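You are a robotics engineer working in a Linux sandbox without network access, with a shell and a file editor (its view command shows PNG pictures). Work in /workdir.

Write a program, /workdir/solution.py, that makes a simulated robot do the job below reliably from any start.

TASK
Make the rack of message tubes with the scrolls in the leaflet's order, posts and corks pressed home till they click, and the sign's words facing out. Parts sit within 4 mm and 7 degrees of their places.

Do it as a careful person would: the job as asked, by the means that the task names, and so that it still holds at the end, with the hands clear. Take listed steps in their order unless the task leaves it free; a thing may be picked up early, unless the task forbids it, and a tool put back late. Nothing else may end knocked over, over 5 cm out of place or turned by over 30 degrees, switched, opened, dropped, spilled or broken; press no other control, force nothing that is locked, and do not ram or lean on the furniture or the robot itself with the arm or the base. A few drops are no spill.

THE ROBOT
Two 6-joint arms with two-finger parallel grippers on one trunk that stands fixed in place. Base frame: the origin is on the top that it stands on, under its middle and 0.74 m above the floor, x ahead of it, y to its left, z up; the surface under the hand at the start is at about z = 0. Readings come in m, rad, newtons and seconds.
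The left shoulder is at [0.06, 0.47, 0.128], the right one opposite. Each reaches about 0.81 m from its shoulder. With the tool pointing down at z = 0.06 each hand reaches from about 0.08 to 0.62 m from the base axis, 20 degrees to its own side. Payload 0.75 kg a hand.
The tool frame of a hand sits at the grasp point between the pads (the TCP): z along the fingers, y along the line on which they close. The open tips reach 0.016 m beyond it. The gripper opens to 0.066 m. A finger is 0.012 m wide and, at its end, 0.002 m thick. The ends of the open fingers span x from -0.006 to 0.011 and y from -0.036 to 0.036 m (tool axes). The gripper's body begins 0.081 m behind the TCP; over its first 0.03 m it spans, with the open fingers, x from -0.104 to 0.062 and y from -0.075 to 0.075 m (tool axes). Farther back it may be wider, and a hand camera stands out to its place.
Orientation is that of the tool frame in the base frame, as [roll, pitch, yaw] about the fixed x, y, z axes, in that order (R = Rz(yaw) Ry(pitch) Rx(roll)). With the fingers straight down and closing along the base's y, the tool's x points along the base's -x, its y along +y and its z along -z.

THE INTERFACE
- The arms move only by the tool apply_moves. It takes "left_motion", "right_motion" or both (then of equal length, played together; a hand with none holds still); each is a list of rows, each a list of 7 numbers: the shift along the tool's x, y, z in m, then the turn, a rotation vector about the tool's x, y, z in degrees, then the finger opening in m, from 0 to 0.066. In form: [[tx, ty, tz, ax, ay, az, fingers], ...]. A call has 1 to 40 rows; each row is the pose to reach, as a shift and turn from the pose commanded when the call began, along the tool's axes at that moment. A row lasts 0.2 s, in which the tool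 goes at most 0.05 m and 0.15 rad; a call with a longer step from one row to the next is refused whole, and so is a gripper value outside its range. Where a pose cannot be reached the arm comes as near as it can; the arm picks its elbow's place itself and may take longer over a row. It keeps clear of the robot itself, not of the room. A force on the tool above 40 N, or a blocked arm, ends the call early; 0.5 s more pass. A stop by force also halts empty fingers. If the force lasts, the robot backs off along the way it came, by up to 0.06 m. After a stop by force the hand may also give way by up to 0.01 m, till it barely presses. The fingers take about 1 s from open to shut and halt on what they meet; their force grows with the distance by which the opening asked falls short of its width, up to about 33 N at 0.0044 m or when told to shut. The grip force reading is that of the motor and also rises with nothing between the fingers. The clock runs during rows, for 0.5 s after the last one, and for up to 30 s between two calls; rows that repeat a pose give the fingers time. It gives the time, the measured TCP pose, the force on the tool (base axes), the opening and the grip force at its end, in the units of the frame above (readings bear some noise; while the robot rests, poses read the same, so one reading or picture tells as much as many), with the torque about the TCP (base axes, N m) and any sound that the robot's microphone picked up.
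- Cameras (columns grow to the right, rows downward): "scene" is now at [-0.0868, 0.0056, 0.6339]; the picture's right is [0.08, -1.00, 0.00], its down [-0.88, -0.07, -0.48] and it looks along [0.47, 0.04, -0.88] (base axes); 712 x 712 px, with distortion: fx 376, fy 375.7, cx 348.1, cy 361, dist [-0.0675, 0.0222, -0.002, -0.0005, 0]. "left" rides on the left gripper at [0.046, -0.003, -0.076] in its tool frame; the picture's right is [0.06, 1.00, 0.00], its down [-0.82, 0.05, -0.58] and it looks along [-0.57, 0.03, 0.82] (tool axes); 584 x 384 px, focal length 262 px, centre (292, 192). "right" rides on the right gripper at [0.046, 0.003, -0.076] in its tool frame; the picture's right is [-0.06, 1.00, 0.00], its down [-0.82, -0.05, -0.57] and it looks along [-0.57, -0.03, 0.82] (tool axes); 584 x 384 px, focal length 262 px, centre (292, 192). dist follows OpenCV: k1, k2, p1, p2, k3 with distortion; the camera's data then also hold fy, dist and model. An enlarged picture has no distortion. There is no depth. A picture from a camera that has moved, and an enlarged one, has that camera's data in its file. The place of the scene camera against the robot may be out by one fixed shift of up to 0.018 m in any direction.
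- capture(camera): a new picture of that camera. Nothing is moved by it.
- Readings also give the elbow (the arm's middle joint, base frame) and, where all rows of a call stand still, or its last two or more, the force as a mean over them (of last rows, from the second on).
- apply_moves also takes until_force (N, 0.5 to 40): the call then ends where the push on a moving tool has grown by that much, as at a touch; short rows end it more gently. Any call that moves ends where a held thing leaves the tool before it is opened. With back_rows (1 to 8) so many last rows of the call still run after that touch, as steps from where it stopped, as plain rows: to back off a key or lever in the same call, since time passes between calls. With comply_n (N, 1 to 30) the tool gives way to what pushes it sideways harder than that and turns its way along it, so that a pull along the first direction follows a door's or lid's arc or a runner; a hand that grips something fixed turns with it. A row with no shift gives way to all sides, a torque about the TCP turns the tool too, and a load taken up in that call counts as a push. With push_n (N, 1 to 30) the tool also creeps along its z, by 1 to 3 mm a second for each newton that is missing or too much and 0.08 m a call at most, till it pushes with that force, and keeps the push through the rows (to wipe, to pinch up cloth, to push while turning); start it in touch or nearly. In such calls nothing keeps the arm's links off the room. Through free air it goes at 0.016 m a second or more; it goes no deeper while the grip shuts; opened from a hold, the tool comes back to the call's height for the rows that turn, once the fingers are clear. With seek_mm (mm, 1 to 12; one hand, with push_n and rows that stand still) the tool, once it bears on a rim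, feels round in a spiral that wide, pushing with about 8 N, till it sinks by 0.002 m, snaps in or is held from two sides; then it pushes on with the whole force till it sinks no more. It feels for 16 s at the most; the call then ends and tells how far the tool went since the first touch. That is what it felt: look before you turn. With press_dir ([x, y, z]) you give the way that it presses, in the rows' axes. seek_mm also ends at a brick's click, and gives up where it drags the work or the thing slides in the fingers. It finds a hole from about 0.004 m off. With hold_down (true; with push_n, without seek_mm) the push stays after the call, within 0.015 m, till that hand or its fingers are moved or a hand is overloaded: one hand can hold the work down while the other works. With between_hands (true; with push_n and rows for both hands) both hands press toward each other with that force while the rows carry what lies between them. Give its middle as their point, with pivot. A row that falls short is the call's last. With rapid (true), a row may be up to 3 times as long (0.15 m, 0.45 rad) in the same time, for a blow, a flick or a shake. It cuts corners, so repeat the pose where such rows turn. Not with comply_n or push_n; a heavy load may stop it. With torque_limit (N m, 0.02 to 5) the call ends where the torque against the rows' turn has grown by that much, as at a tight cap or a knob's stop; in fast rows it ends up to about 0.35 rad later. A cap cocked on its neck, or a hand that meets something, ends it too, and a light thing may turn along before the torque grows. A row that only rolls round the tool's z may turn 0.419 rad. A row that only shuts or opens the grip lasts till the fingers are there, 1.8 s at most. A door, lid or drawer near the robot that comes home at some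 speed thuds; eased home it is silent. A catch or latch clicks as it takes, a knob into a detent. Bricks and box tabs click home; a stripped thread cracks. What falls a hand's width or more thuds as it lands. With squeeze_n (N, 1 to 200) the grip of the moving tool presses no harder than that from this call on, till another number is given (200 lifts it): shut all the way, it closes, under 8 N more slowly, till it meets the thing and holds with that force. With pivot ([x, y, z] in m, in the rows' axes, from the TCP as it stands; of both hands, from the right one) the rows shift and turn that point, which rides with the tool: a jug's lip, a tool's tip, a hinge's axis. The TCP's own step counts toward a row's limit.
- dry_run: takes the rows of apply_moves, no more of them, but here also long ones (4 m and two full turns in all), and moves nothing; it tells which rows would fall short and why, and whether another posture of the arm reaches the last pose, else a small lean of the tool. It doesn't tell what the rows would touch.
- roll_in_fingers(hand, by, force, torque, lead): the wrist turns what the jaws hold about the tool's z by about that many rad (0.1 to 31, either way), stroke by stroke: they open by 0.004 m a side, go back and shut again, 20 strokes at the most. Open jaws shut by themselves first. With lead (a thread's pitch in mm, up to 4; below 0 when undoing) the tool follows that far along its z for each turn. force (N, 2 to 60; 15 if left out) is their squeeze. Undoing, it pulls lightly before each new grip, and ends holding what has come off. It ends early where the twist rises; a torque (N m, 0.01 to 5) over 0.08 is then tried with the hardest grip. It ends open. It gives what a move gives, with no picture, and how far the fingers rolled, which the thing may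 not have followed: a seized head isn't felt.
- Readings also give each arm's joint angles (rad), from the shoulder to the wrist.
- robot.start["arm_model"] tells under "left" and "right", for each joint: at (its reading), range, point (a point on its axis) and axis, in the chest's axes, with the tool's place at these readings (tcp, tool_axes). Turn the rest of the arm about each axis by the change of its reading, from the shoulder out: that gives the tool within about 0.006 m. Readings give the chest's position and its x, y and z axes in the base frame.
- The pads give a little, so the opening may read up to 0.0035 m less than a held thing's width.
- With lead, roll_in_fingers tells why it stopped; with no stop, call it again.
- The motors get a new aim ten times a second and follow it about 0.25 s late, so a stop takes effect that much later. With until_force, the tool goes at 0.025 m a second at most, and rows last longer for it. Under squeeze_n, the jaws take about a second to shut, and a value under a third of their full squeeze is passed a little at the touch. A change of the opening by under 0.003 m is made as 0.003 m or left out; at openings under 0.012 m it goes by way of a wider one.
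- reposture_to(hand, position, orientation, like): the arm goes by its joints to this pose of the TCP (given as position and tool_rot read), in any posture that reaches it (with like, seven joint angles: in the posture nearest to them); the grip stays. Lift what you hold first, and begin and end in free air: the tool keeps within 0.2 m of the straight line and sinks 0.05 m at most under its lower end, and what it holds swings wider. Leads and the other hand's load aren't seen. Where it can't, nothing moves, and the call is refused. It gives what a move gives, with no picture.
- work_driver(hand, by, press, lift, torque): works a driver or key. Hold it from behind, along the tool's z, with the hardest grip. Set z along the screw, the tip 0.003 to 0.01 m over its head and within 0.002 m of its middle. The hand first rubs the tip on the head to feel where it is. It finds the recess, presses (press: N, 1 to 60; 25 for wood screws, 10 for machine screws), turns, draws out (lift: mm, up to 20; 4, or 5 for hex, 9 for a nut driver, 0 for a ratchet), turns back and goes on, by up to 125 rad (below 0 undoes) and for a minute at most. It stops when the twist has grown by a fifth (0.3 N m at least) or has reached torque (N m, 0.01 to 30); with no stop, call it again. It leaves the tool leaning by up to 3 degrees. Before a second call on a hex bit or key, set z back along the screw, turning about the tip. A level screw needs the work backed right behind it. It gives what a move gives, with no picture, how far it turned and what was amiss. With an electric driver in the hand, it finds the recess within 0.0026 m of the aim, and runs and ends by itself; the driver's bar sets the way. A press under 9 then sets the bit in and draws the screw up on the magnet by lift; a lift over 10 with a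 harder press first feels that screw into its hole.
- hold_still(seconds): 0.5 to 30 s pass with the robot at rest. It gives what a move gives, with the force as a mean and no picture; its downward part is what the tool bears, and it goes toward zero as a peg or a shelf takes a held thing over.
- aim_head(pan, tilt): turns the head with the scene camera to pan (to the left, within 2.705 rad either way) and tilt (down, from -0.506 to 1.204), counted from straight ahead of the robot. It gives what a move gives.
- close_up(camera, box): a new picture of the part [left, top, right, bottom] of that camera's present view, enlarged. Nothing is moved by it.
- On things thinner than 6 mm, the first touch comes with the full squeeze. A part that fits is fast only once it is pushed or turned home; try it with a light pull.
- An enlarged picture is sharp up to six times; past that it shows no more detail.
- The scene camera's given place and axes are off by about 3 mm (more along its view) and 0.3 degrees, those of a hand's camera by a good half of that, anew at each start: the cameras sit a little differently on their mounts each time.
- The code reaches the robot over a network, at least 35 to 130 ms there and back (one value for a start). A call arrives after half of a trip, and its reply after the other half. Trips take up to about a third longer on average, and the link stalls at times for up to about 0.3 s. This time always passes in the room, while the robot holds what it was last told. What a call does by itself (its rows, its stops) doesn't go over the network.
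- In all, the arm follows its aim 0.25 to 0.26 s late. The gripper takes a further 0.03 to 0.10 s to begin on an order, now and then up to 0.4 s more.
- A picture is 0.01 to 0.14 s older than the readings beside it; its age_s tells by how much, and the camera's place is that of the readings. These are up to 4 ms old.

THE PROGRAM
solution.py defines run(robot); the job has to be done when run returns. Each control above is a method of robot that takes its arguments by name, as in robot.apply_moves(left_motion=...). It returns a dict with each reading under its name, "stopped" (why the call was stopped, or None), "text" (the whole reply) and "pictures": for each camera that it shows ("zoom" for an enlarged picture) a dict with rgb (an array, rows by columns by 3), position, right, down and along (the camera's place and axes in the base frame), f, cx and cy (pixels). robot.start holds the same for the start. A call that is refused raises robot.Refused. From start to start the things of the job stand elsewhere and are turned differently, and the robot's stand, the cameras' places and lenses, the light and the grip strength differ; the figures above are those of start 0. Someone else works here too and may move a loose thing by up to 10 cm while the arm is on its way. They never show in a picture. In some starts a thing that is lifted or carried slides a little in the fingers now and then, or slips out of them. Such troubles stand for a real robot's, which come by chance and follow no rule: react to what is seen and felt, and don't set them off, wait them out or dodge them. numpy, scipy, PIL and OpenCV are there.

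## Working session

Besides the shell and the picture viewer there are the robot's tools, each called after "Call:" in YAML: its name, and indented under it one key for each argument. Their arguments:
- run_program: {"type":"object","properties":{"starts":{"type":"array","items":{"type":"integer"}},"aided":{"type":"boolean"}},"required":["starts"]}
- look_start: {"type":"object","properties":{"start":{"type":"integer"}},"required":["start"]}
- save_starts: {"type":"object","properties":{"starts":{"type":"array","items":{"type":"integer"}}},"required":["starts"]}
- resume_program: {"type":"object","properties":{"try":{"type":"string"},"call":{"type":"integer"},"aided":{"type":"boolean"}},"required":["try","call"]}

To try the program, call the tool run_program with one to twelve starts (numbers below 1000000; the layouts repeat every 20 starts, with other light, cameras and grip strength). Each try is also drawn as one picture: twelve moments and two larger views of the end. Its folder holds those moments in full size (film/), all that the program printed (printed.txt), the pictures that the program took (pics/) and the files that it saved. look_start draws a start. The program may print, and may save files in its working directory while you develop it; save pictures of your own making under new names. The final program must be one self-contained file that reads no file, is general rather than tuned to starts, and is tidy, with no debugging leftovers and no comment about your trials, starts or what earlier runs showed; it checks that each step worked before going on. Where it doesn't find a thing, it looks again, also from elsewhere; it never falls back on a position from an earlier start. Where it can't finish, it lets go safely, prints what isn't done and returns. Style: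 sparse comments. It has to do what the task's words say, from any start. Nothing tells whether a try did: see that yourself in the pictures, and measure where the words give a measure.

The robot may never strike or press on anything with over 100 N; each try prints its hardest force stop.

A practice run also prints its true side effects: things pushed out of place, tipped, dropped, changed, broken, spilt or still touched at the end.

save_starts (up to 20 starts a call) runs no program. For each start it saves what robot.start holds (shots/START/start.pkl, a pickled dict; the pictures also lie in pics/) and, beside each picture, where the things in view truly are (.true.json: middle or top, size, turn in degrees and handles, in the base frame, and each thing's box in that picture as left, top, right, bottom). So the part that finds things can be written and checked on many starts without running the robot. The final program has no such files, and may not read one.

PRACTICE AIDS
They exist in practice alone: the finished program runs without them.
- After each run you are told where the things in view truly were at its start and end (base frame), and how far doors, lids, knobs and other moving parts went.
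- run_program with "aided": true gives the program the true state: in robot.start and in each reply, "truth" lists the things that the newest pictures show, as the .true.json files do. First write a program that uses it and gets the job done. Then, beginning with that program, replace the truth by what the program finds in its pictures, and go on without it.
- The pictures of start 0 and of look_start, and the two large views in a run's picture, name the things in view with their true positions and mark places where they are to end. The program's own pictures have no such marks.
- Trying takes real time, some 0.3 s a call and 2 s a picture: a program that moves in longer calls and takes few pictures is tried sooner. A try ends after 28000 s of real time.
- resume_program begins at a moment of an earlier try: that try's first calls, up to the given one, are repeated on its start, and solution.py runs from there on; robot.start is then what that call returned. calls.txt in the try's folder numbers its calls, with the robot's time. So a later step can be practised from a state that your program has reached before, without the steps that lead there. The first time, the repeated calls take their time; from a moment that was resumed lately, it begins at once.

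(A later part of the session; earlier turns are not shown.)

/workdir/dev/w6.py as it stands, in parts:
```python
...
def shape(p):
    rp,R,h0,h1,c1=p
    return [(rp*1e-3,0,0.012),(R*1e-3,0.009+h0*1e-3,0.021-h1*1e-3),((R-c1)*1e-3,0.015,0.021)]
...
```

```bash
cd /workdir; cat src/d_find.py src/g_site.py
```

```text
# ---------------------------------------------------------------- finding things

WHITE = ('tube', 'post')
PLATE_STAND, HOLE_FLOOR, LEAFLET_LEAN = 0.008, 0.003, 0.535
# A cork may lie on its cap's rim alone, or aslant with its plug down too.
CORK_SLANT = 31 * DEG
LEAST_SCORE, TRUSTED_SCORE, SURE_SCORE = 0.5, 0.92, 1.05
# Glass shows weaker edges and colour than the other parts.
GLASS_SHARE = 0.78


def ramp(value, low, high):
    return np.clip((value - low) / (high - low), 0, 1)


def tones(view):
    """The picture's colours with the camera's cast taken out: the mat is near (-0.7, 0.3), the table (0.3, 0)."""
    if view.tones is None:
        c, g = (cv2.GaussianBlur(a, (0, 0), 1.2) for a in (view.warmth, view.green))
        lit = (view.free > 0.5) & (view.grey > np.log(45)) & (view.image.max(2) < 248)
        mat = lit & (view.teal > 0.9)
        cold, teal = (np.median(a[mat]) if mat.sum() > 500 else usual for a, usual in ((c, -0.75), (g, 0.3)))
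        wood = lit & (c > cold + 0.85)
        warm = np.median(c[wood]) if wood.sum() > 3000 else cold + 1.12
        view.tones = np.dstack([(c - warm) / (warm - cold) + 0.3, g - teal + 0.3]).astype('f4')
    return view.tones


def likeness(view, kind, hue=None):
    """How much each pixel has the colour of such a thing, from 0 to 1."""
    c, g = np.moveaxis(tones(view), 2, 0)
    glare = 0.14 * ramp(view.image[..., 0], 225, 252) + 0.04 * ramp(view.image[..., 1], 235, 252)
    if kind == 'tube':
        like = ramp(c, -0.58, -0.48) * ramp(c + glare, 0.25, 0.17) * ramp(g, 0.3, 0.22) * ramp(view.grey, 3.9, 4.3)
    elif kind == 'post':
        like = ramp(c, -0.3, -0.2) * ramp(c + glare, 0.23, 0.16) * ramp(view.grey, 4.2, 4.7)
    elif kind == 'cork':
        like = ramp(c, 0.33, 0.43) * ramp(g, 0.16, 0.08) * ramp(g, -0.25, -0.15)
    elif kind == 'sign':
        like = ramp(g, -0.15, -0.3) * ramp(c, -0.1, 0.05)
    elif kind == 'scroll':
        like = ramp(np.hypot(c - hue[0], g - hue[1]), 0.3, 0.15)
    else:
        like = ramp(c, 0.0, 0.2) * ramp(g, -0.3, -0.15)
    return (like * view.free).astype('f4')


def resting(kind):
    """The ways in which a thing can rest, as turns and the height of its middle over the floor."""
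    thing = Thing(kind, np.eye(4))
    half = thing.length / 2
    if kind in ROUND:
        ways, slants = [(np.eye(3), half)], [(0, thing.radius)]
        if kind == 'cork':
            ways.append((turn(0, np.pi), half))
            slants.append((CORK_SLANT, thing.radius - 0.0005))
        return ways + [(turn(2, a * DEG) @ turn(1, np.pi / 2 - s), h) for a in range(0, 360, 15) for s, h in slants]
    yaws = [turn(2, a * DEG) for a in range(-90, 90, 6)]
    return [(R, half + stand) for R in yaws for stand in ((PLATE_STAND, 0) if kind == 'plate' else (0,))]


def probes(view, thing, R, middles):
    """Pixels on and just beside a thing for each place of its middle."""
    if thing.kind not in ROUND:
        (hx, hy), h = thing.solids[0][0], thing.length / 2
        on = lattice([-0.8 * hx, 0.8 * hx], np.linspace(-0.92, 0.92, 7) * hy, [h] if hx > 0.01 else [0, 0.7 * h])
        off = np.vstack([lattice([hx + 0.005], np.linspace(-0.9, 0.9, 5) * hy, [h + 0.003]),
                         lattice([-hx - 0.005], np.linspace(-0.9, 0.9, 5) * hy, [-h - 0.005]),
                         lattice([-0.5 * hx, 0.5 * hx], [-hy - 0.009, hy + 0.009], [0])])
        return (view.project(middles[:, None] + P @ R.T) for P in (on, off))
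    rays = unit(middles - view.eye)[:, None]
    axis = R[:, 2]
    side = unit(np.cross(rays, axis + 1e-4))
    ahead = np.cross(side, rays)
    half, ways = thing.length / 2, np.array([[-1], [1]])
    low, high = {'post': (-0.025, 0.015), 'cork': (-0.002, 0.0105)}.get(thing.kind, (-half, half))
    spine = middles[:, None] + np.linspace(low, high, 6 if thing.kind != 'cork' else 2)[:, None] * axis
    cap = thing.radius * abs(rays @ axis)[..., None] * ahead
    ends = np.concatenate([spine[:, :1] - 0.6 * cap, spine[:, -1:] + 0.6 * cap], 1)
    on = [spine + k * thing.radius * side for k in (-0.65, 0, 0.65)] + [ends]
    off = [spine + k * (thing.radius + 0.004) * side for k in (-1, 1)]
    beyond = middles[:, None] + ways * (half * axis + cap + 0.004 * ahead)
    off += [beyond + k * thing.radius * side for k in (-0.4, 0.4)]
    return (view.project(np.concatenate(P, 1)) for P in (on, off))


def colour_score(views, thing, R, middles):
    """How much more of the thing's colour lies within its outline than around it."""
    total, weight = 0, 1e-6
    for view in views:
        like, clear = view.likeness
        on, off = probes(view, thing, R, middles)
        seen = view.sample(clear, on).mean(1)
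        inside = view.sample(like, on).mean(1) / (seen + 1e-6)
        around = view.sample(like, off).mean(1) / np.maximum(view.sample(clear, off).mean(1), 0.5)
        w = seen ** 2 * (1 if view is views[0] else np.clip(0.2 / norm(middles - view.eye, axis=1), 0, 0.8) ** 2)
        total, weight = total + w * (inside - 0.7 * around), weight + w
    return total / np.maximum(weight, 0.3)


def map_likeness(view, kind, hue, known):
    """Keeps the likeness with the view, leaving out the known things that are of such a colour."""
    clear = view.free.copy()
    for thing in known:
        if thing.kind in ('leaflet', kind) or (thing.kind in WHITE) == (kind in WHITE):
            view.blot(clear, carry(thing.pose, thing.corners()))
    view.likeness = likeness(view, kind, hue) * clear, clear


def guesses(views, kind, hue, area, count):
    """Groups of rival poses of rest, within the area (two corners), whose outline holds the thing's colour."""
    thing, view = Thing(kind, np.eye(4), hue), views[0]
    like = view.likeness[0]
    xy = lattice(*(np.arange(lo, hi, 0.003 if kind in ROUND else 0.004) for lo, hi in zip(*area)))
    outside = (abs(xy) - MAT_HALF).max(1)
    size = int(2.2 * min(thing.radius, 0.007) * view.f / norm(np.r_[xy.mean(0), 0] - view.eye)) + 1
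    near = cv2.blur(like, (size, size))
    found = []
    for R, height in resting(kind):
        middles = np.c_[xy, floor_at(xy) + height]
        upright = abs(R[2, 2]) > 0.9
        if kind in ROUND and upright:
            middles = middles[(outside < 0) | (outside > 0.6 * thing.radius)]
        spot = R @ [0.8 * thing.radius * (kind == 'plate'), 0, (0.012 - height) * (kind == 'tube' and upright)]
        middles = middles[view.sample(near, view.project(middles + spot)) > 0.3]
        if len(middles):
            middles = middles[np.argsort(-colour_score(views[:1], thing, R, middles))[:count * (60 if upright else 12)]]
            found += [(score, R, m) for score, m in zip(colour_score(views, thing, R, middles), middles) if score > 0.2]
    if not found:
        return
    _, turns, middles = (np.array(a) for a in zip(*sorted(found, key=lambda f: -f[0])))
    axes = turns[:, :, 2 if kind in ROUND else 1]
    sight = unit(middles - view.eye)
    left = np.ones(len(middles), bool)
    while left.any():
        lead = left.argmax()
        apart = np.cross(middles - middles[lead], sight[lead])
        lengthwise = unit(np.cross(axes[lead], sight[lead]))
        sideways = norm(apart - np.outer(apart @ lengthwise, lengthwise), axis=1)
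        group = left & (sideways < 0.014) & (norm(apart, axis=1) < max(0.018, 0.45 * thing.length))
        left &= ~group
        poses = []
        while group.any() and len(poses) < {'cork': 11, 'tube': 4, 'post': 3, 'scroll': 3}.get(kind, 1):
            i = group.argmax()
            turned = (abs(axes @ axes[i]) < 0.85) | (abs(abs(axes[:, 2]) - abs(axes[i, 2])) > 0.3)
            group &= turned | (norm((middles - middles[i]) * [1, 1, 4], axis=1) > 0.025)
            poses.append(frame(middles[i], turns[i]) @ frame([0, 0, -thing.length / 2]))
        flip = {'base': frame(R=turn(2, np.pi)), 'post': FLIPS['post'], 'cork': FLIPS['cork']}.get(kind)
        poses += [pose @ flip for pose in poses if flip is not None and not 0.1 < pose[2, 2] < 0.9]
        yield [Thing(kind, pose, hue) for pose in poses]


def in_block(kind, hue, known):
    """Such things as they would stand in the holes of their block."""
    return [Thing(kind, block.pose @ frame([x, y, HOLE_FLOOR]), hue)
            for block in known if block.kind == kind + ' block' for x, y, _ in HOLES[block.kind]]


def visible_edges(view, thing, others):
    edges = thing.contour(view.eye)
    world = placed(thing.pose, edges)
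    keep = view.sees(world[:, :3]) & (world[:, 2] > floor_at(world) - 0.002)
    near = [t for t in others if t is not thing and (t.kind, thing.kind) != ('tube', 'scroll')
            and norm(np.cross(t.middle - view.eye, unit(thing.middle - view.eye))) < 0.2]
    return edges[keep & ~hidden_by(near, view.eye, world[:, :3])], len(edges)


def search_edges(thing, views, others, prior, reach):
    """The nudge that lays most of the thing's edges on steps in colour (cross-entropy search)."""
    tables = []
    for view in views:
        edges = placed(thing.pose, visible_edges(view, thing, others)[0])
        score, s, uv, n = view.profiles(edges, reach * view.f / norm(thing.middle - view.eye))
        slope = ((view.project(edges[:, None, :3] + 1e-4 * np.eye(3)) - uv[:, None]) * n[:, None]).sum(2) / 1e-4
        J = np.c_[slope, np.cross(edges[:, :3] - thing.middle, slope)] / (s[1] - s[0])
        tables.append((view, (score / (score + 0.12)).astype('f4'), J))
    random = np.random.default_rng(0)
    mean = np.zeros(6)
    spread = inv(prior + weights([0.6 * reach] * 3, [0.6 * reach / norm(thing.corners().std(0))] * 3))
    for _ in range(5):
        X = random.multivariate_normal(mean, spread, 500)
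        X[0] = mean
        gain = -0.5 * ((X @ prior) * X).sum(1)
        for view, score, J in tables:
            if len(J):
                where = np.dstack(np.broadcast_arrays(X @ J.T + score.shape[1] // 2, np.arange(len(J))))
                gain += 0.7 * view.sample(score, where).sum(1)
        best = X[np.argsort(-gain)[:12]]
        mean, spread = best[0], np.cov(best.T) + 0.05 * spread
    return mean


def fit(thing, views, others, prior, reach):
    """Moves the thing by up to the reach, till its edges lie on those in the pictures."""
    centre = frame([0, 0, thing.length / 2])
    start = thing.pose @ centre
    if thing.kind in ROUND:
        prior = prior + 1e6 * np.outer(*[np.r_[0, 0, 0, thing.pose[:3, 2]]] * 2)
    x = search_edges(thing, views, others, prior, reach)
    thing.pose = nudged(start, x) @ inv(centre)

    def misfit(x):
        pose = nudged(start, x)
        return np.concatenate([((v.project(carry(pose, P)) - q) * n).sum(1) for v, P, q, n in found])

    for reach in (0.0012, 0.0007):
        found = []
        for view in views:
            edges, _ = visible_edges(view, thing, others)
            pixels = max(1.5, reach * view.f / norm(thing.middle - view.eye))
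            strength, q, n = view.find_edges(placed(thing.pose, edges), pixels)
            ok = strength > 0.04
            weight = ramp(strength[ok, None], -0.1, 0.2) / pixels
            found.append((view, edges[ok, :3] - centre[:3, 3], q[ok], n[ok] * weight))
        x, _ = solve(misfit, prior * 3, 0.45, x, 3)
        thing.pose = nudged(start, x) @ inv(centre)


def support(thing, views, others):
    """The share of the thing's edges that the pictures bear out."""
    total = count = 0
    for view in views:
        edges, whole = visible_edges(view, thing, others)
        edges = placed(thing.pose, edges)
        near = max(0.8, 0.0004 * view.f / norm(thing.middle - view.eye))
        strength, q, n = view.find_edges(edges, 2.5 * near)
        miss = ((view.project(edges[:, :3]) - q) * n).sum(1)
        total += (ramp(strength, 0.03, 0.15) * np.exp(-0.5 * (miss / near) ** 2)).sum()
        count += len(edges) + 0.1 * (whole - len(edges))
    return total / max(count, 1)


def enough(thing, level):
    return level * (GLASS_SHARE if thing.kind == 'tube' else 1)


def refit(thing, views, others, prior, reach):
    """Fits the thing and gives its support. Depth is unsure, so a part that comes out under the floor is raised."""
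    fit(thing, views, others, prior, reach)
    borne_out, corners = support(thing, views, others), carry(thing.pose, thing.corners())
    if thing.kind in ROUND:
        thing.pose = lifted(thing.pose, max(0, floor_at(corners).min() - 0.0015 - corners[:, 2].min()))
    return borne_out


def refit_ends(thing, views, others, prior, reach):
    """Like refit, but turns a part end for end once all its pictures so far speak for that."""
    if thing.kind not in UNLIKE_ENDS or thing.kind == 'post' and thing.standing and not thing.bearer:
        return refit(thing, views, others, prior, reach)
    rival = Thing(thing.kind, thing.pose @ FLIPS[thing.kind])
    own, other = (refit(t, views, [t for t in others if t is not thing], prior, reach) for t in (thing, rival))
    thing.surety = min(thing.surety, 0.1) + own - other
    if thing.surety < 0:
        thing.pose, thing.surety = rival.pose, -thing.surety
    return max(own, other)


def prior_about(thing, pivot, shifts, turns):
    """How freely the thing may shift along, and turn about, the axes of the pivot frame."""
    A = np.kron(np.eye(2), pivot[:3, :3].T)
    A[:3, 3:] = pivot[:3, :3].T @ np.cross(np.eye(3), pivot[:3, 3] - thing.middle).T
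    return A.T @ weights(shifts, turns) @ A


def rest_prior(thing):
    """How freely a thing that rests on the table or the mat may differ from a guess."""
    if thing.kind not in ROUND or abs(thing.pose[2, 2]) > 0.9:
        return weights([0.01, 0.01, 0.004 if thing.kind == 'plate' else 0.0007], [0.005, 0.005, 0.3])
    off_mat = (abs(carry(thing.pose, thing.corners())[:, :2]) - MAT_HALF).max(1)
    if off_mat.min() < 0.012 and off_mat.max() > -0.012:
        return weights([0.01, 0.01, 0.005], [0.2] * 3)
    tipping = np.r_[0, 0, 0, unit(np.cross(UP, thing.pose[:3, 2]))] / 0.005
    return weights([0.01, 0.01, 0.0007], [0.3] * 3) + np.outer(tipping, tipping)


def witnesses(thing, views):
    """The first view, and the two others that show the thing best."""
    corners = carry(thing.pose, thing.corners())
    worth = [view.sees(corners).mean() ** 3 / norm(thing.middle - view.eye) for view in views[1:]]
    return views[:1] + [views[1 + i] for i in np.argsort(worth)[::-1][:2] if worth[i] > 1]


def appraise(thing, views, known):
    """Fits a guess and tells how well it is borne out in edges and colour."""
    views = witnesses(thing, views)
    reach = 0.008 if thing.kind in ROUND else 0.014
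    fit(thing, views[:1], known, rest_prior(thing), reach)
    if len(views) > 1:
        fit(thing, views, known, rest_prior(thing), 0.005)
    thing.colour = colour_score(views, thing, thing.pose[:3, :3], thing.middle[None])[0]
    thing.edge = support(thing, views, known)
    steep = abs(thing.pose[2, 2])
    unlikely = 0.2 * (steep > 0.9 and abs(lowest(thing) - floor_at(thing.middle)) > 0.006) + 0.06 * (0.1 < steep < 0.9)
    unlikely += 0.04 * (thing.kind == 'cork' and not thing.standing)
< truncated lines 295-308 >
...urn sunk or overlap(view, a, b) > (0.75 if a.kind == b.kind else 0.9)


def find(views, kind, count, area, known, hue=None):
    """The best borne out things of a kind beside the known ones, so many at the most."""
    for view in views:
        map_likeness(view, kind, hue, known)
    housed = [t for t in in_block(kind, hue, known) if (area[0] < t.at()[:2]).all() and (t.at()[:2] < area[1]).all()
              and colour_score(views, t, t.pose[:3, :3], t.middle[None])[0] > 0.15]
    found, spare = [], 2 + bool(housed)
    for group in itertools.chain([housed], guesses(views, kind, hue, area, count)):
        group = [t for t in group if not any(overlap(views[0], t, other) > 0.8 for other in found)]
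        for thing in group:
            thing.score = appraise(thing, views, known)
        good = [t for t in group if t.score > LEAST_SCORE and not any(clash(views[0], t, other) for other in known)]
        ranked, found = sorted(found + good, key=lambda t: -t.score), []
        for thing in ranked:
            if not any(clash(views[0], thing, other) for other in found):
                found.append(thing)
        spare -= bool(group) and (len(found) >= count or not good)
        if spare < 0 or len(found) >= count and found[count - 1].score > SURE_SCORE:
            break
    return found[:count]


def find_leaflet(view):
    """The leaflet leans back behind the mat, and is the only thing there that is full of print."""
    (_, half), _, height = SOLIDS['leaflet'][0]
    ys, zs = np.arange(-0.7, 0.7, 0.002), np.arange(0.4 * height, height, 0.002)
    sheet = carry(frame([MAT_HALF[0] + 0.03, 0, 0], turn(1, LEAFLET_LEAN)), lattice([0], ys, zs))
    grey = view.sample(view.grey, view.project(sheet)).reshape(len(ys), len(zs))
    ink = ramp(cv2.morphologyEx(grey, cv2.MORPH_BLACKHAT, np.ones((7, 7))), 0.1, 0.3).mean(1)
    y = ys[np.convolve(ramp(ink, 0.02, 0.08), np.hanning(int(half / 0.001) + 20) ** 0.2, 'same').argmax()]
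    tries = [Thing('leaflet', frame([MAT_HALF[0] + dx, y + dy, 0], turn(1, LEAFLET_LEAN)))
             for dx, dy in lattice([0.025, 0.05], [-0.03, -0.01, 0.01])]
    scores = [refit(t, [view], [], weights([0.02, 0.02, 0.002], [0.003, 0.02, 0.03]), 0.02) for t in tries]
    return [tries[np.argmax(scores)]] if max(scores) > 0.3 else []


# ---------------------------------------------------------------- the workplace

WORK_AREA = (np.array([-0.27, -0.52]), np.array([0.325, 0.54]))
# The robot's trunk and its arms' feet, in its own frame: x, y, radius, top.
ROBOT_BODY = [(0.03, 0, 0.03, 0.7), (0.03, 0, 0.055, 0.03)]
ROBOT_BODY += [(0.06, y, r, top) for y in (0.47, -0.47) for r, top in ((0.125, 0.03), (0.08, 0.2))]
# Footprints of the wall at the table's right end, and of what is kept beyond its left end.
NEIGHBOURS = [(0, side * (TABLE_END + 0.2), 0, 0.7, 0.2, 0, top) for side, top in ((-1, 1.0), (1, 0.07))]
FLAT_THINGS = ('base', 'plate', 'tube block', 'scroll block', 'sign')
PARTS = {'post': 2, 'plate': 1, 'tube': 5, 'scroll': 5, 'cork': 5, 'sign': 1}
TUBE_SEAT = BASE_HEIGHT - POCKET_DEPTH
SEAT_HEIGHT = {'post': BASE_HEIGHT, 'plate': BASE_HEIGHT + POST_BODY, 'tube': TUBE_SEAT, 'scroll': TUBE_SEAT + 0.004,
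               'cork': TUBE_SEAT + 0.076, 'sign': BASE_HEIGHT - SLOT_DEPTH}
# Where on the leaflet its fifth picture shows the scrolls' upper ends.
PRINTED_SCROLLS = np.linspace([0, 0.183, 0.150], [0, 0.128, 0.143], 5)
HEAD_POSES = ((0.0, 0.9), (0.08, 0.8), (-0.08, 1.0))
# Places of the left hand over the mat (x, y, azimuth, tilt) from which its camera surveys it.
TOUR = np.array([(-0.10, 0.22, 0, 0), (0.06, 0.25, 0, 0.1), (-0.03, 0.08, -1.5, 0.45), (0.0, 0.28, 1.4, 0),
                 (-0.02, 0.2, 2.0, -0.2)])


class Site:
    """What is known of the table, and the looking that keeps it so."""

    def __init__(self, robot):
        self.robot, self.things, self.stands = Link(robot), [], []
        self.surveys, self.attempt, self.mishaps = 0, 0, []
        self.arms = [Arm(self.robot, side) for side in ('left', 'right')]
        self.origin = np.eye(4)

    def all(self, kind):
        return [t for t in self.things if t.kind == kind]

    def one(self, kind):
        if not self.all(kind):
            raise Setback('the %s is not to be seen' % kind)
        return self.all(kind)[0]

    def loose(self, kind, hue=None):
        """The parts at hand; doubtful ones count only after another search has found no better."""
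        things = [t for t in self.all(kind) if t.bearer is not self.base and hue in (None, t.hue)]
        return [t for t in things if not t.doubtful] or things * (self.attempt > 0)

    def mounted(self, kind, y):
        return next((t for t in self.all(kind) if t.bearer is self.base and abs(t.seat[1, 3] - y) < 0.015), None)

    def place(self, kind, y=0.0):
        """Where such a part ends."""
        return self.base.pose @ frame([SLOT_X if kind == 'sign' else ROW_X, y, SEAT_HEIGHT[kind]])

    def forget(self, thing):
        """Leaves it to the next survey to find the thing."""
        thing.rest_on(None, thing.pose)
        if thing.kind in PARTS:
            self.things.remove(thing)

    def space(self, *without, ahead=False):
        """The room as it is without some things, or as it will be with the rack built."""
        body = [(*(self.origin @ [x, y, 0, 1])[:2], 0, 0, 0, r, top) for x, y, r, top in ROBOT_BODY]
        things = [t for t in self.things if t not in without] + self.stands
        if ahead:
            things += [Thing('plate', self.place('plate'))] + [Thing('cork', self.place('cork', y)) for y in POCKETS]
        return Space(things, body + NEIGHBOURS, self.mishaps)

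    def travel(self, arm, joints):
        for other in self.arms:
            if other is not arm:
                self.park(other)
        arm.sweep(self.space(arm.held).route(arm, joints))

    def park(self, arm):
        if not arm.parked:
            arm.sweep(self.space(arm.held).route(arm, arm.rest))
            arm.aim = arm.rest

    def zoom(self, points, eye):
        """An enlarged picture of the scene camera that takes in the points."""
        d = carry(inv(eye), points)
        uv = d[:, :2] / d[:, 2:]
        middle, half = (uv.min(0) + uv.max(0)) / 2, np.ptp(uv, axis=0).max() / 2
        k1, k2 = self.raw.get('dist', [0, 0])[:2]
        r2 = middle @ middle
        centre = middle * (1 + k1 * r2 + k2 * r2 ** 2) * self.raw['f'] + [self.raw['cx'], self.raw['cy']]
        size = self.raw['rgb'].shape[0]
        half = np.clip(half * self.raw['f'], size / 12, size / 2 - 1)
        centre = np.clip(centre, half, size - half)
        box = np.r_[centre - half, centre + half].round().astype(int).tolist()
        return self.robot('close_up', camera='scene', box=box)['pictures']['zoom']

    def watch(self, *things):
        """Views of the things by the camera of the hand that is out, and last a close one by the scene camera."""
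        views = [arm.look(self.things) for arm in self.arms if not arm.parked]
        points = np.vstack([carry(t.pose, t.corners()) for t in things])
        view = View(self.zoom(points.mean(0) + 1.12 * (points - points.mean(0)), self.eye), self.eye)
        for arm in self.arms:
            arm.mask(view, body=True)
        return views + [view]

    def panorama(self):
        (x0, y0), (x1, y1) = WORK_AREA
        strips = [lattice([x0, x1], [y], [0, 0.04]) for y in np.linspace(y0, y1, 7)[1::2]]
        pictures = [self.zoom(np.vstack([s, s + [0, 0.06, 0], s - [0, 0.06, 0]]), self.eye) for s in strips]
        self.scene = View(stitch(pictures, np.median([p['f'] for p in pictures])), self.eye)
        return self.scene

    def tour(self, arm):
        """Views by a hand's camera, from other places at each survey."""
        views = []
        shift = np.sin(self.surveys * np.array([2.4, 1.3, 4.1, 0.9])) * [0.04, 0.06, 0.5, 0.1]
        for x, y, azimuth, tilt in TOUR + shift:
            joints = arm.joints_for(frame([x, y * arm.sign, 0.21], pointing(azimuth * arm.sign, tilt)))
            if arm.reaches(joints):
                self.travel(arm, joints)
                arm.play([arm.aim])
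                views.append(arm.look(self.things, wide=True))
        return [view for view in views if view.located]

    def orient(self):
        """Finds the mat and the larger things, and reads the leaflet; turns the head where one of them fails."""
        for arm in self.arms:
            arm.reset()
        for pan, tilt in HEAD_POSES:
            self.robot('aim_head', pan=pan, tilt=tilt)
            self.raw = self.robot('capture', camera='scene')['pictures']['scene']
            try:
                self.find_mat()
                for kind in FLAT_THINGS:
                    self.things += find([self.scene], kind, 1, (-MAT_HALF, MAT_HALF), self.things)
                self.base = self.one('base')
                self.home = levelled(self.base.pose, MAT_TOP)
                self.stands = [Thing(kind + ' stand', levelled(self.one(kind).pose @ frame([0, y, 0]), MAT_TOP))
                               for kind, y in (('plate', -0.06), ('plate', 0.06), ('sign', 0))]
                return self.find_scrolls()
            except SETBACKS as why:
                print('looking again:', why)
        raise Trouble("the things on the table can't be made out")

    def find_mat(self):
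        stated = stated_pose(self.raw)
        view = View(self.zoom(lattice([0.12, 0.72], [-0.45, 0.45], [0, 0.1]), stated), stated)
        xs, ys = np.arange(0, 0.8, 0.003), np.arange(-0.7, 0.7, 0.003)
        cells = lattice(xs, ys, [MAT_TOP])
        teal = view.sample(view.teal * (view.green > 0.12), view.project(cells)).reshape(len(xs), len(ys)) > 0.5
        teal = cv2.morphologyEx(teal.astype('u1'), cv2.MORPH_OPEN, np.ones((3, 3)))
        count, labels, stats, _ = cv2.connectedComponentsWithStats(teal)
        if count < 2:
            raise Setback('the mat is not to be seen')
        centre, _, angle = cv2.minAreaRect(cells[labels.ravel() == 1 + stats[1:, 4].argmax(), :2].astype('f4'))
        view.pose = inv(frame([*centre, 0], turn(2, ((angle + 45) % 90 - 45) * DEG))) @ stated
        view.locate(inv(weights([0.02] * 3, [0.02] * 3)), [], (16, 8, 4, 2))
        self.eye = view.pose
        if self.panorama().locate(inv(weights([0.01] * 3, [0.01] * 3)), [], (10, 4)) is None:
            raise Setback("the mat's grid can't be made out")
        self.eye = view.pose = self.scene.pose
        origin = self.eye @ inv(stated)
        yaw = turn(2, np.arctan2(origin[1, 0], origin[0, 0]))
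        self.origin = frame((self.eye[:3, 3] - yaw @ stated[:3, 3]) * [1, 1, 0], yaw)
        for arm in self.arms:
            arm.origin = self.origin
        self.things = find_leaflet(view)

    def find_scrolls(self):
        block = self.one('scroll block')
        for scroll in in_block('scroll', None, [block]):
            upper = carry(scroll.pose, lattice([0], [-0.002, 0, 0.002], np.linspace(0.042, 0.058, 8)))
            scroll.hue = tuple(np.median(self.scene.sample(tones(self.scene), self.scene.project(upper)), 0))
            scroll.rest_on(block, scroll.pose)
            self.things.append(scroll)
        self.hues = self.in_order(np.array([t.hue for t in self.all('scroll')]))

    def in_order(self, hues):
        """Sorts the scrolls' colours as the leaflet prints them, from left to right."""
        sheet = self.one('leaflet').pose
        view = View(self.zoom(carry(sheet, PRINTED_SCROLLS), self.eye), self.eye)
        shifts = lattice([0], *[np.arange(-0.005, 0.0051, 0.001)] * 2)
        spots = shifts[:, None, None] + PRINTED_SCROLLS[:, None] + lattice([0], [-0.001, 0, 0.001], [-0.002, 0, 0.002])
        printed = view.sample(np.dstack([view.warmth, view.green]), view.project(carry(sheet, spots))).mean(2)
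        printed -= printed.mean(1, keepdims=True)
        printed, real = printed[(printed ** 2).sum((1, 2)).argmax()], hues - hues.mean(0)
        unlike = norm(printed[:, None] / printed.std() - real / real.std(), axis=2)
        order = linear_sum_assignment(unlike)[1]
        if (unlike.argmin(1) != order).sum() > 1:
            raise Setback("the scrolls' order can't be read")
        return [tuple(hues[k]) for k in order]

    def survey(self):
        """Checks the things that aren't yet in the rack, and finds anew those that are not where they were."""
        views = [self.panorama() if self.surveys else self.scene] + [v for arm in self.arms for v in self.tour(arm)]
        self.surveys += 1
        for thing in [t for t in self.things if not t.bearer and t.kind != 'leaflet']:
            if not thing.doubtful and any(
                    refit(thing, witnesses(thing, views), self.things, rest_prior(thing), reach) > enough(thing, 0.45)
                    for reach in ((0.005,) if thing.kind in ROUND else (0.005, 0.02))):
                continue
            self.forget(thing)
            if thing.riders:
                self.retrace(thing, views)
            elif thing.kind not in PARTS:
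                others = [t for t in self.things if thing not in (t, t.bearer)]
                for found in find(views, thing.kind, 1, WORK_AREA, others):
                    thing.pose = found.pose
        for kind in ('plate', 'sign', 'tube', 'post', 'cork'):
            self.search(views, kind, None, PARTS[kind] - len(self.all(kind)))
        for hue in self.hues:
            self.search(views, 'scroll', hue, 1 - sum(t.hue == hue for t in self.things))

    def retrace(self, thing, views):
        """Finds the half-built rack where it has been shifted to."""
        start, fits = thing.pose, []
        for shift in lattice(*[np.linspace(-0.1, 0.1, 9)] * 2, [0]):
            thing.pose = frame(shift) @ start
            fits.append((refit(thing, views[:1], self.things, rest_prior(thing), 0.018), thing.pose))
        thing.pose = max(fits, key=lambda f: f[0])[1]
        refit(thing, witnesses(thing, views), self.things, rest_prior(thing), 0.005)

    def search(self, views, kind, hue, missing):
        """Looks for missing parts in one view after the other, as one may be hidden from the scene camera."""
        weak, stands = [], self.stands * (kind in ROUND)
        for lead in views:
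            order = [lead] + [view for view in views if view is not lead]
            for thing in find(order, kind, missing, WORK_AREA, self.things + stands, hue) if missing > 0 else []:
                thing.doubtful = thing.score < enough(thing, TRUSTED_SCORE)
                (weak if thing.doubtful else self.things).append(thing)
                missing -= not thing.doubtful
                thing.surety = 0.1 * thing.standing
                refit_ends(thing, witnesses(thing, order), self.things, rest_prior(thing), 0.004)
        for thing in sorted(weak, key=lambda t: -t.score):
            if missing > 0 and not any(clash(views[0], thing, other) for other in self.things):
                self.things.append(thing)
                missing -= 1
```

```bash
cd /workdir; ls runs/067_start246 | head -50; ls runs/067_start246/film; ls runs | tail -10
```

```text
calls.txt
film
film.png
log.pkl
notes.txt
o0040s.jpg
o0044.jpg
o0089s.jpg
o0093.jpg
o0102.jpg
o0102s.jpg
o0114.jpg
o0123.jpg
o0123s.jpg
o0138.jpg
o0147.jpg
o0147s.jpg
o0159.jpg
o0168.jpg
o0168s.jpg
o0184.jpg
o0220s.jpg
o0224.jpg
o0233.jpg
o0233s.jpg
o0247.jpg
o0247s.jpg
o0252.jpg
o0297s.jpg
o0302.jpg
o0311.jpg
o0311s.jpg
o0323.jpg
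o0323s.jpg
o0327.jpg
o0337.jpg
o0337s.jpg
o0351.jpg
o0351s.jpg
o0355.jpg
o0400s.jpg
o0405.jpg
o0415.jpg
o0415s.jpg
o0430.jpg
o0430s.jpg
o0434.jpg
o0443.jpg
o0443s.jpg
o0456.jpg
00_0s.png
01_35s.png
02_91s.png
03_142s.png
04_203s.png
05_295s.png
06_365s.png
07_502s.png
08_690s.png
09_850s.png
10_997s.png
11_1139s.png
066_start229
066_start232
066_start236
066_start238
067_start240
067_start245
067_start246
067_start247
067_start251
067_start254
```

View /workdir/runs/067_start246/film/11_1139s.png

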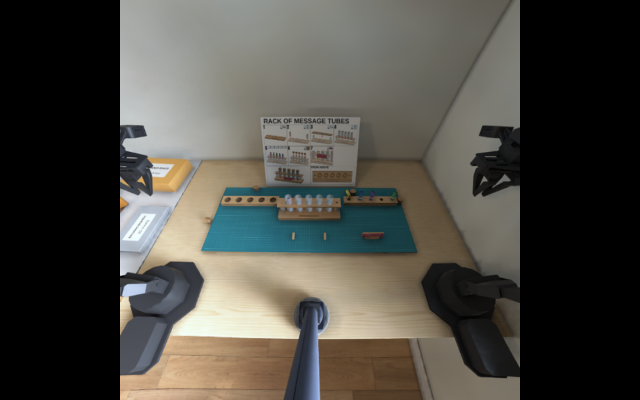

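```bash
cd /workdir; sed -n 185,200p src/d_find.py >/dev/null; sed -n 290,312p src/d_find.py; ls runs/067_start246 | tail -60 | tr '\n' ' '; ls runs/067_start246/pics | tail -30 | tr '\n' ' '; cat dev/p9.py; cat dev/raw.py
```

```text
    thing.colour = colour_score(views, thing, thing.pose[:3, :3], thing.middle[None])[0]
    thing.edge = support(thing, views, known)
    steep = abs(thing.pose[2, 2])
    unlikely = 0.2 * (steep > 0.9 and abs(lowest(thing) - floor_at(thing.middle)) > 0.006) + 0.06 * (0.1 < steep < 0.9)
    unlikely += 0.04 * (thing.kind == 'cork' and not thing.standing)
    return thing.edge + 0.5 * thing.colour - unlikely * (thing.kind in ROUND)


def overlap(view, a, b):
    """The share of the smaller outline that two things have in common."""
    hulls = [cv2.convexHull(view.project(carry(t.pose, t.corners())).astype('f4')) for t in (a, b)]
    return cv2.intersectConvexConvex(*hulls)[0] / min(cv2.contourArea(h) for h in hulls)


def clash(view, a, b):
    sunk = distances(b.footprints(), carry(a.pose, a.corners())).min() < -0.003
    if b.kind not in ROUND and a.kind in ROUND:
        return sunk and not a.standing or a.kind == 'cork' and overlap(view, a, b) > 0.8
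    return sunk or overlap(view, a, b) > (0.75 if a.kind == b.kind else 0.9)


def find(views, kind, count, area, known, hue=None):
    """The best borne out things of a kind beside the known ones, so many at the most."""
o0252.jpg o0297s.jpg o0302.jpg o0311.jpg o0311s.jpg o0323.jpg o0323s.jpg o0327.jpg o0337.jpg o0337s.jpg o0351.jpg o0351s.jpg o0355.jpg o0400s.jpg o0405.jpg o0415.jpg o0415s.jpg o0430.jpg o0430s.jpg o0434.jpg o0443.jpg o0443s.jpg o0456.jpg o0456s.jpg o0460.jpg o0499s.jpg o0504.jpg o0513.jpg o0513s.jpg o0526.jpg o0526s.jpg o0530.jpg o0575s.jpg o0579.jpg o0588.jpg o0588s.jpg o0602.jpg o0602s.jpg o0605.jpg o0650s.jpg o0682s.jpg o0720s.jpg o0758s.jpg o0790s.jpg o0794.jpg pics printed.txt solution.py state00_9.pkl state01_40.pkl state02_134.pkl state03_180.pkl state04_180.pkl state05_247.pkl state06_323.pkl state07_351.pkl state08_430.pkl state09_456.pkl state10_526.pkl state11_602.pkl 808_right.json 808_right.png 811_right.json 811_right.png 816_zoom.json 816_zoom.png 817_zoom.json 817_zoom.png 818_zoom.json 818_zoom.png 821_left.json 821_left.png 824_left.json 824_left.png 827_left.json 827_left.png 830_left.json 830_left.png 835_right.json 835_right.png 838_right.json 838_right.png 841_right.json 841_right.png 844_right.json 844_right.png 847_right.json 847_right.png 848_zoom.json 848_zoom.png import sys; sys.path.insert(0,'/workdir/dev')
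exec(open('/workdir/solution.py').read())
import glob
d='/workdir/runs/064_start203'; ROBOT=logwrap.Replay(d,stop=50); f=glob.glob(d+'/state09_*')[0]; ROBOT.i=int(f[:-4].split('_')[-1])
s=SITE=logwrap.loads(open(f,'rb').read(),G); s.robot.robot=ROBOT
@hook(Space,'route')
def _(old,self,arm,goal):
    if arm.held:
        points, margin = gripper_points(max(arm.opening, 0.03))
        load = carry(arm.held.seat, arm.held.corners())
        points, margin = np.vstack([points, load]), np.r_[margin, np.zeros(len(load))]
        for up, inward in DETOURS:
            between = np.linspace(arm.aim, goal, 5)[1:-1]
            T = arm.tool(between)
            vias = arm.joints_for(frame(up * UP + inward * unit((arm.shoulder - T[:, :3, 3]) * [1, 1, 0])) @ T)
            print(up,inward,arm.reaches(vias),abs(vias - between).max(1),vias[:,3:].ravel())
            vias = [between[1]] if not up else list(vias[arm.reaches(vias) & (abs(vias - between).max(1) < 1.2)])
            path = np.vstack([np.linspace(a, b, 8) for a, b in zip([arm.aim] + vias, vias + [goal])])[2:-2]
            drooping = np.array([q - lead(q, ways) for q, ways in zip(path, np.sign(np.gradient(path, axis=0)))])
            print('   ',(distances(self.footprints, carry(arm.tool(drooping), points)) - margin).min(1)[:12]*1e3)
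    return old(self,arm,goal)
try: install(s,'tube',0.08)
except logwrap.Done: pass
import cv2,sys,glob
sys.path.insert(0,'/workdir/dev'); import logwrap
d='/workdir/runs/%s_start%s/pics/'%tuple(sys.argv[1].split('/')); ims=[]
for n in sys.argv[2].split(','):
    im=cv2.imread(glob.glob(d+'%03d_*.png'%int(n))[0])[:,:,::-1]
    if im.shape[:2]==(384,584): im=im[:,100:484]
    im=np.ascontiguousarray(cv2.resize(im,(400,400),interpolation=cv2.INTER_AREA)) if (np:=__import__('numpy')) else 0
    cv2.putText(im,n,(4,18),0,.6,(255,255,0),2); ims.append(im)
logwrap.show(ims,min(4,len(ims)))
```

```bash
cd /workdir; python3 - <<'E'
import cv2, numpy as np, glob
fs=sorted(glob.glob('runs/067_start246/pics/8[0-9][0-9]_*.png'))
print(fs)
ims=[]
for n in ('818_zoom','835_right','838_right','841_right','844_right','847_right'):
    im=cv2.imread('runs/067_start246/pics/%s.png'%n); print(im.shape)
    ims.append(cv2.resize(im,(584,584*im.shape[0]//im.shape[1]))[:384] if 'zoom' not in n else cv2.resize(im,(584,584))[100:484])
cv2.imwrite('v/a.png',np.vstack([np.hstack(ims[:3]),np.hstack(ims[3:])]))
E
```

```text
['runs/067_start246/pics/802_right.png', 'runs/067_start246/pics/805_right.png', 'runs/067_start246/pics/808_right.png', 'runs/067_start246/pics/811_right.png', 'runs/067_start246/pics/816_zoom.png', 'runs/067_start246/pics/817_zoom.png', 'runs/067_start246/pics/818_zoom.png', 'runs/067_start246/pics/821_left.png', 'runs/067_start246/pics/824_left.png', 'runs/067_start246/pics/827_left.png', 'runs/067_start246/pics/830_left.png', 'runs/067_start246/pics/835_right.png', 'runs/067_start246/pics/838_right.png', 'runs/067_start246/pics/841_right.png', 'runs/067_start246/pics/844_right.png', 'runs/067_start246/pics/847_right.png', 'runs/067_start246/pics/848_zoom.png']
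(712, 712, 3)
(384, 584, 3)
(384, 584, 3)
(384, 584, 3)
(384, 584, 3)
(384, 584, 3)
```

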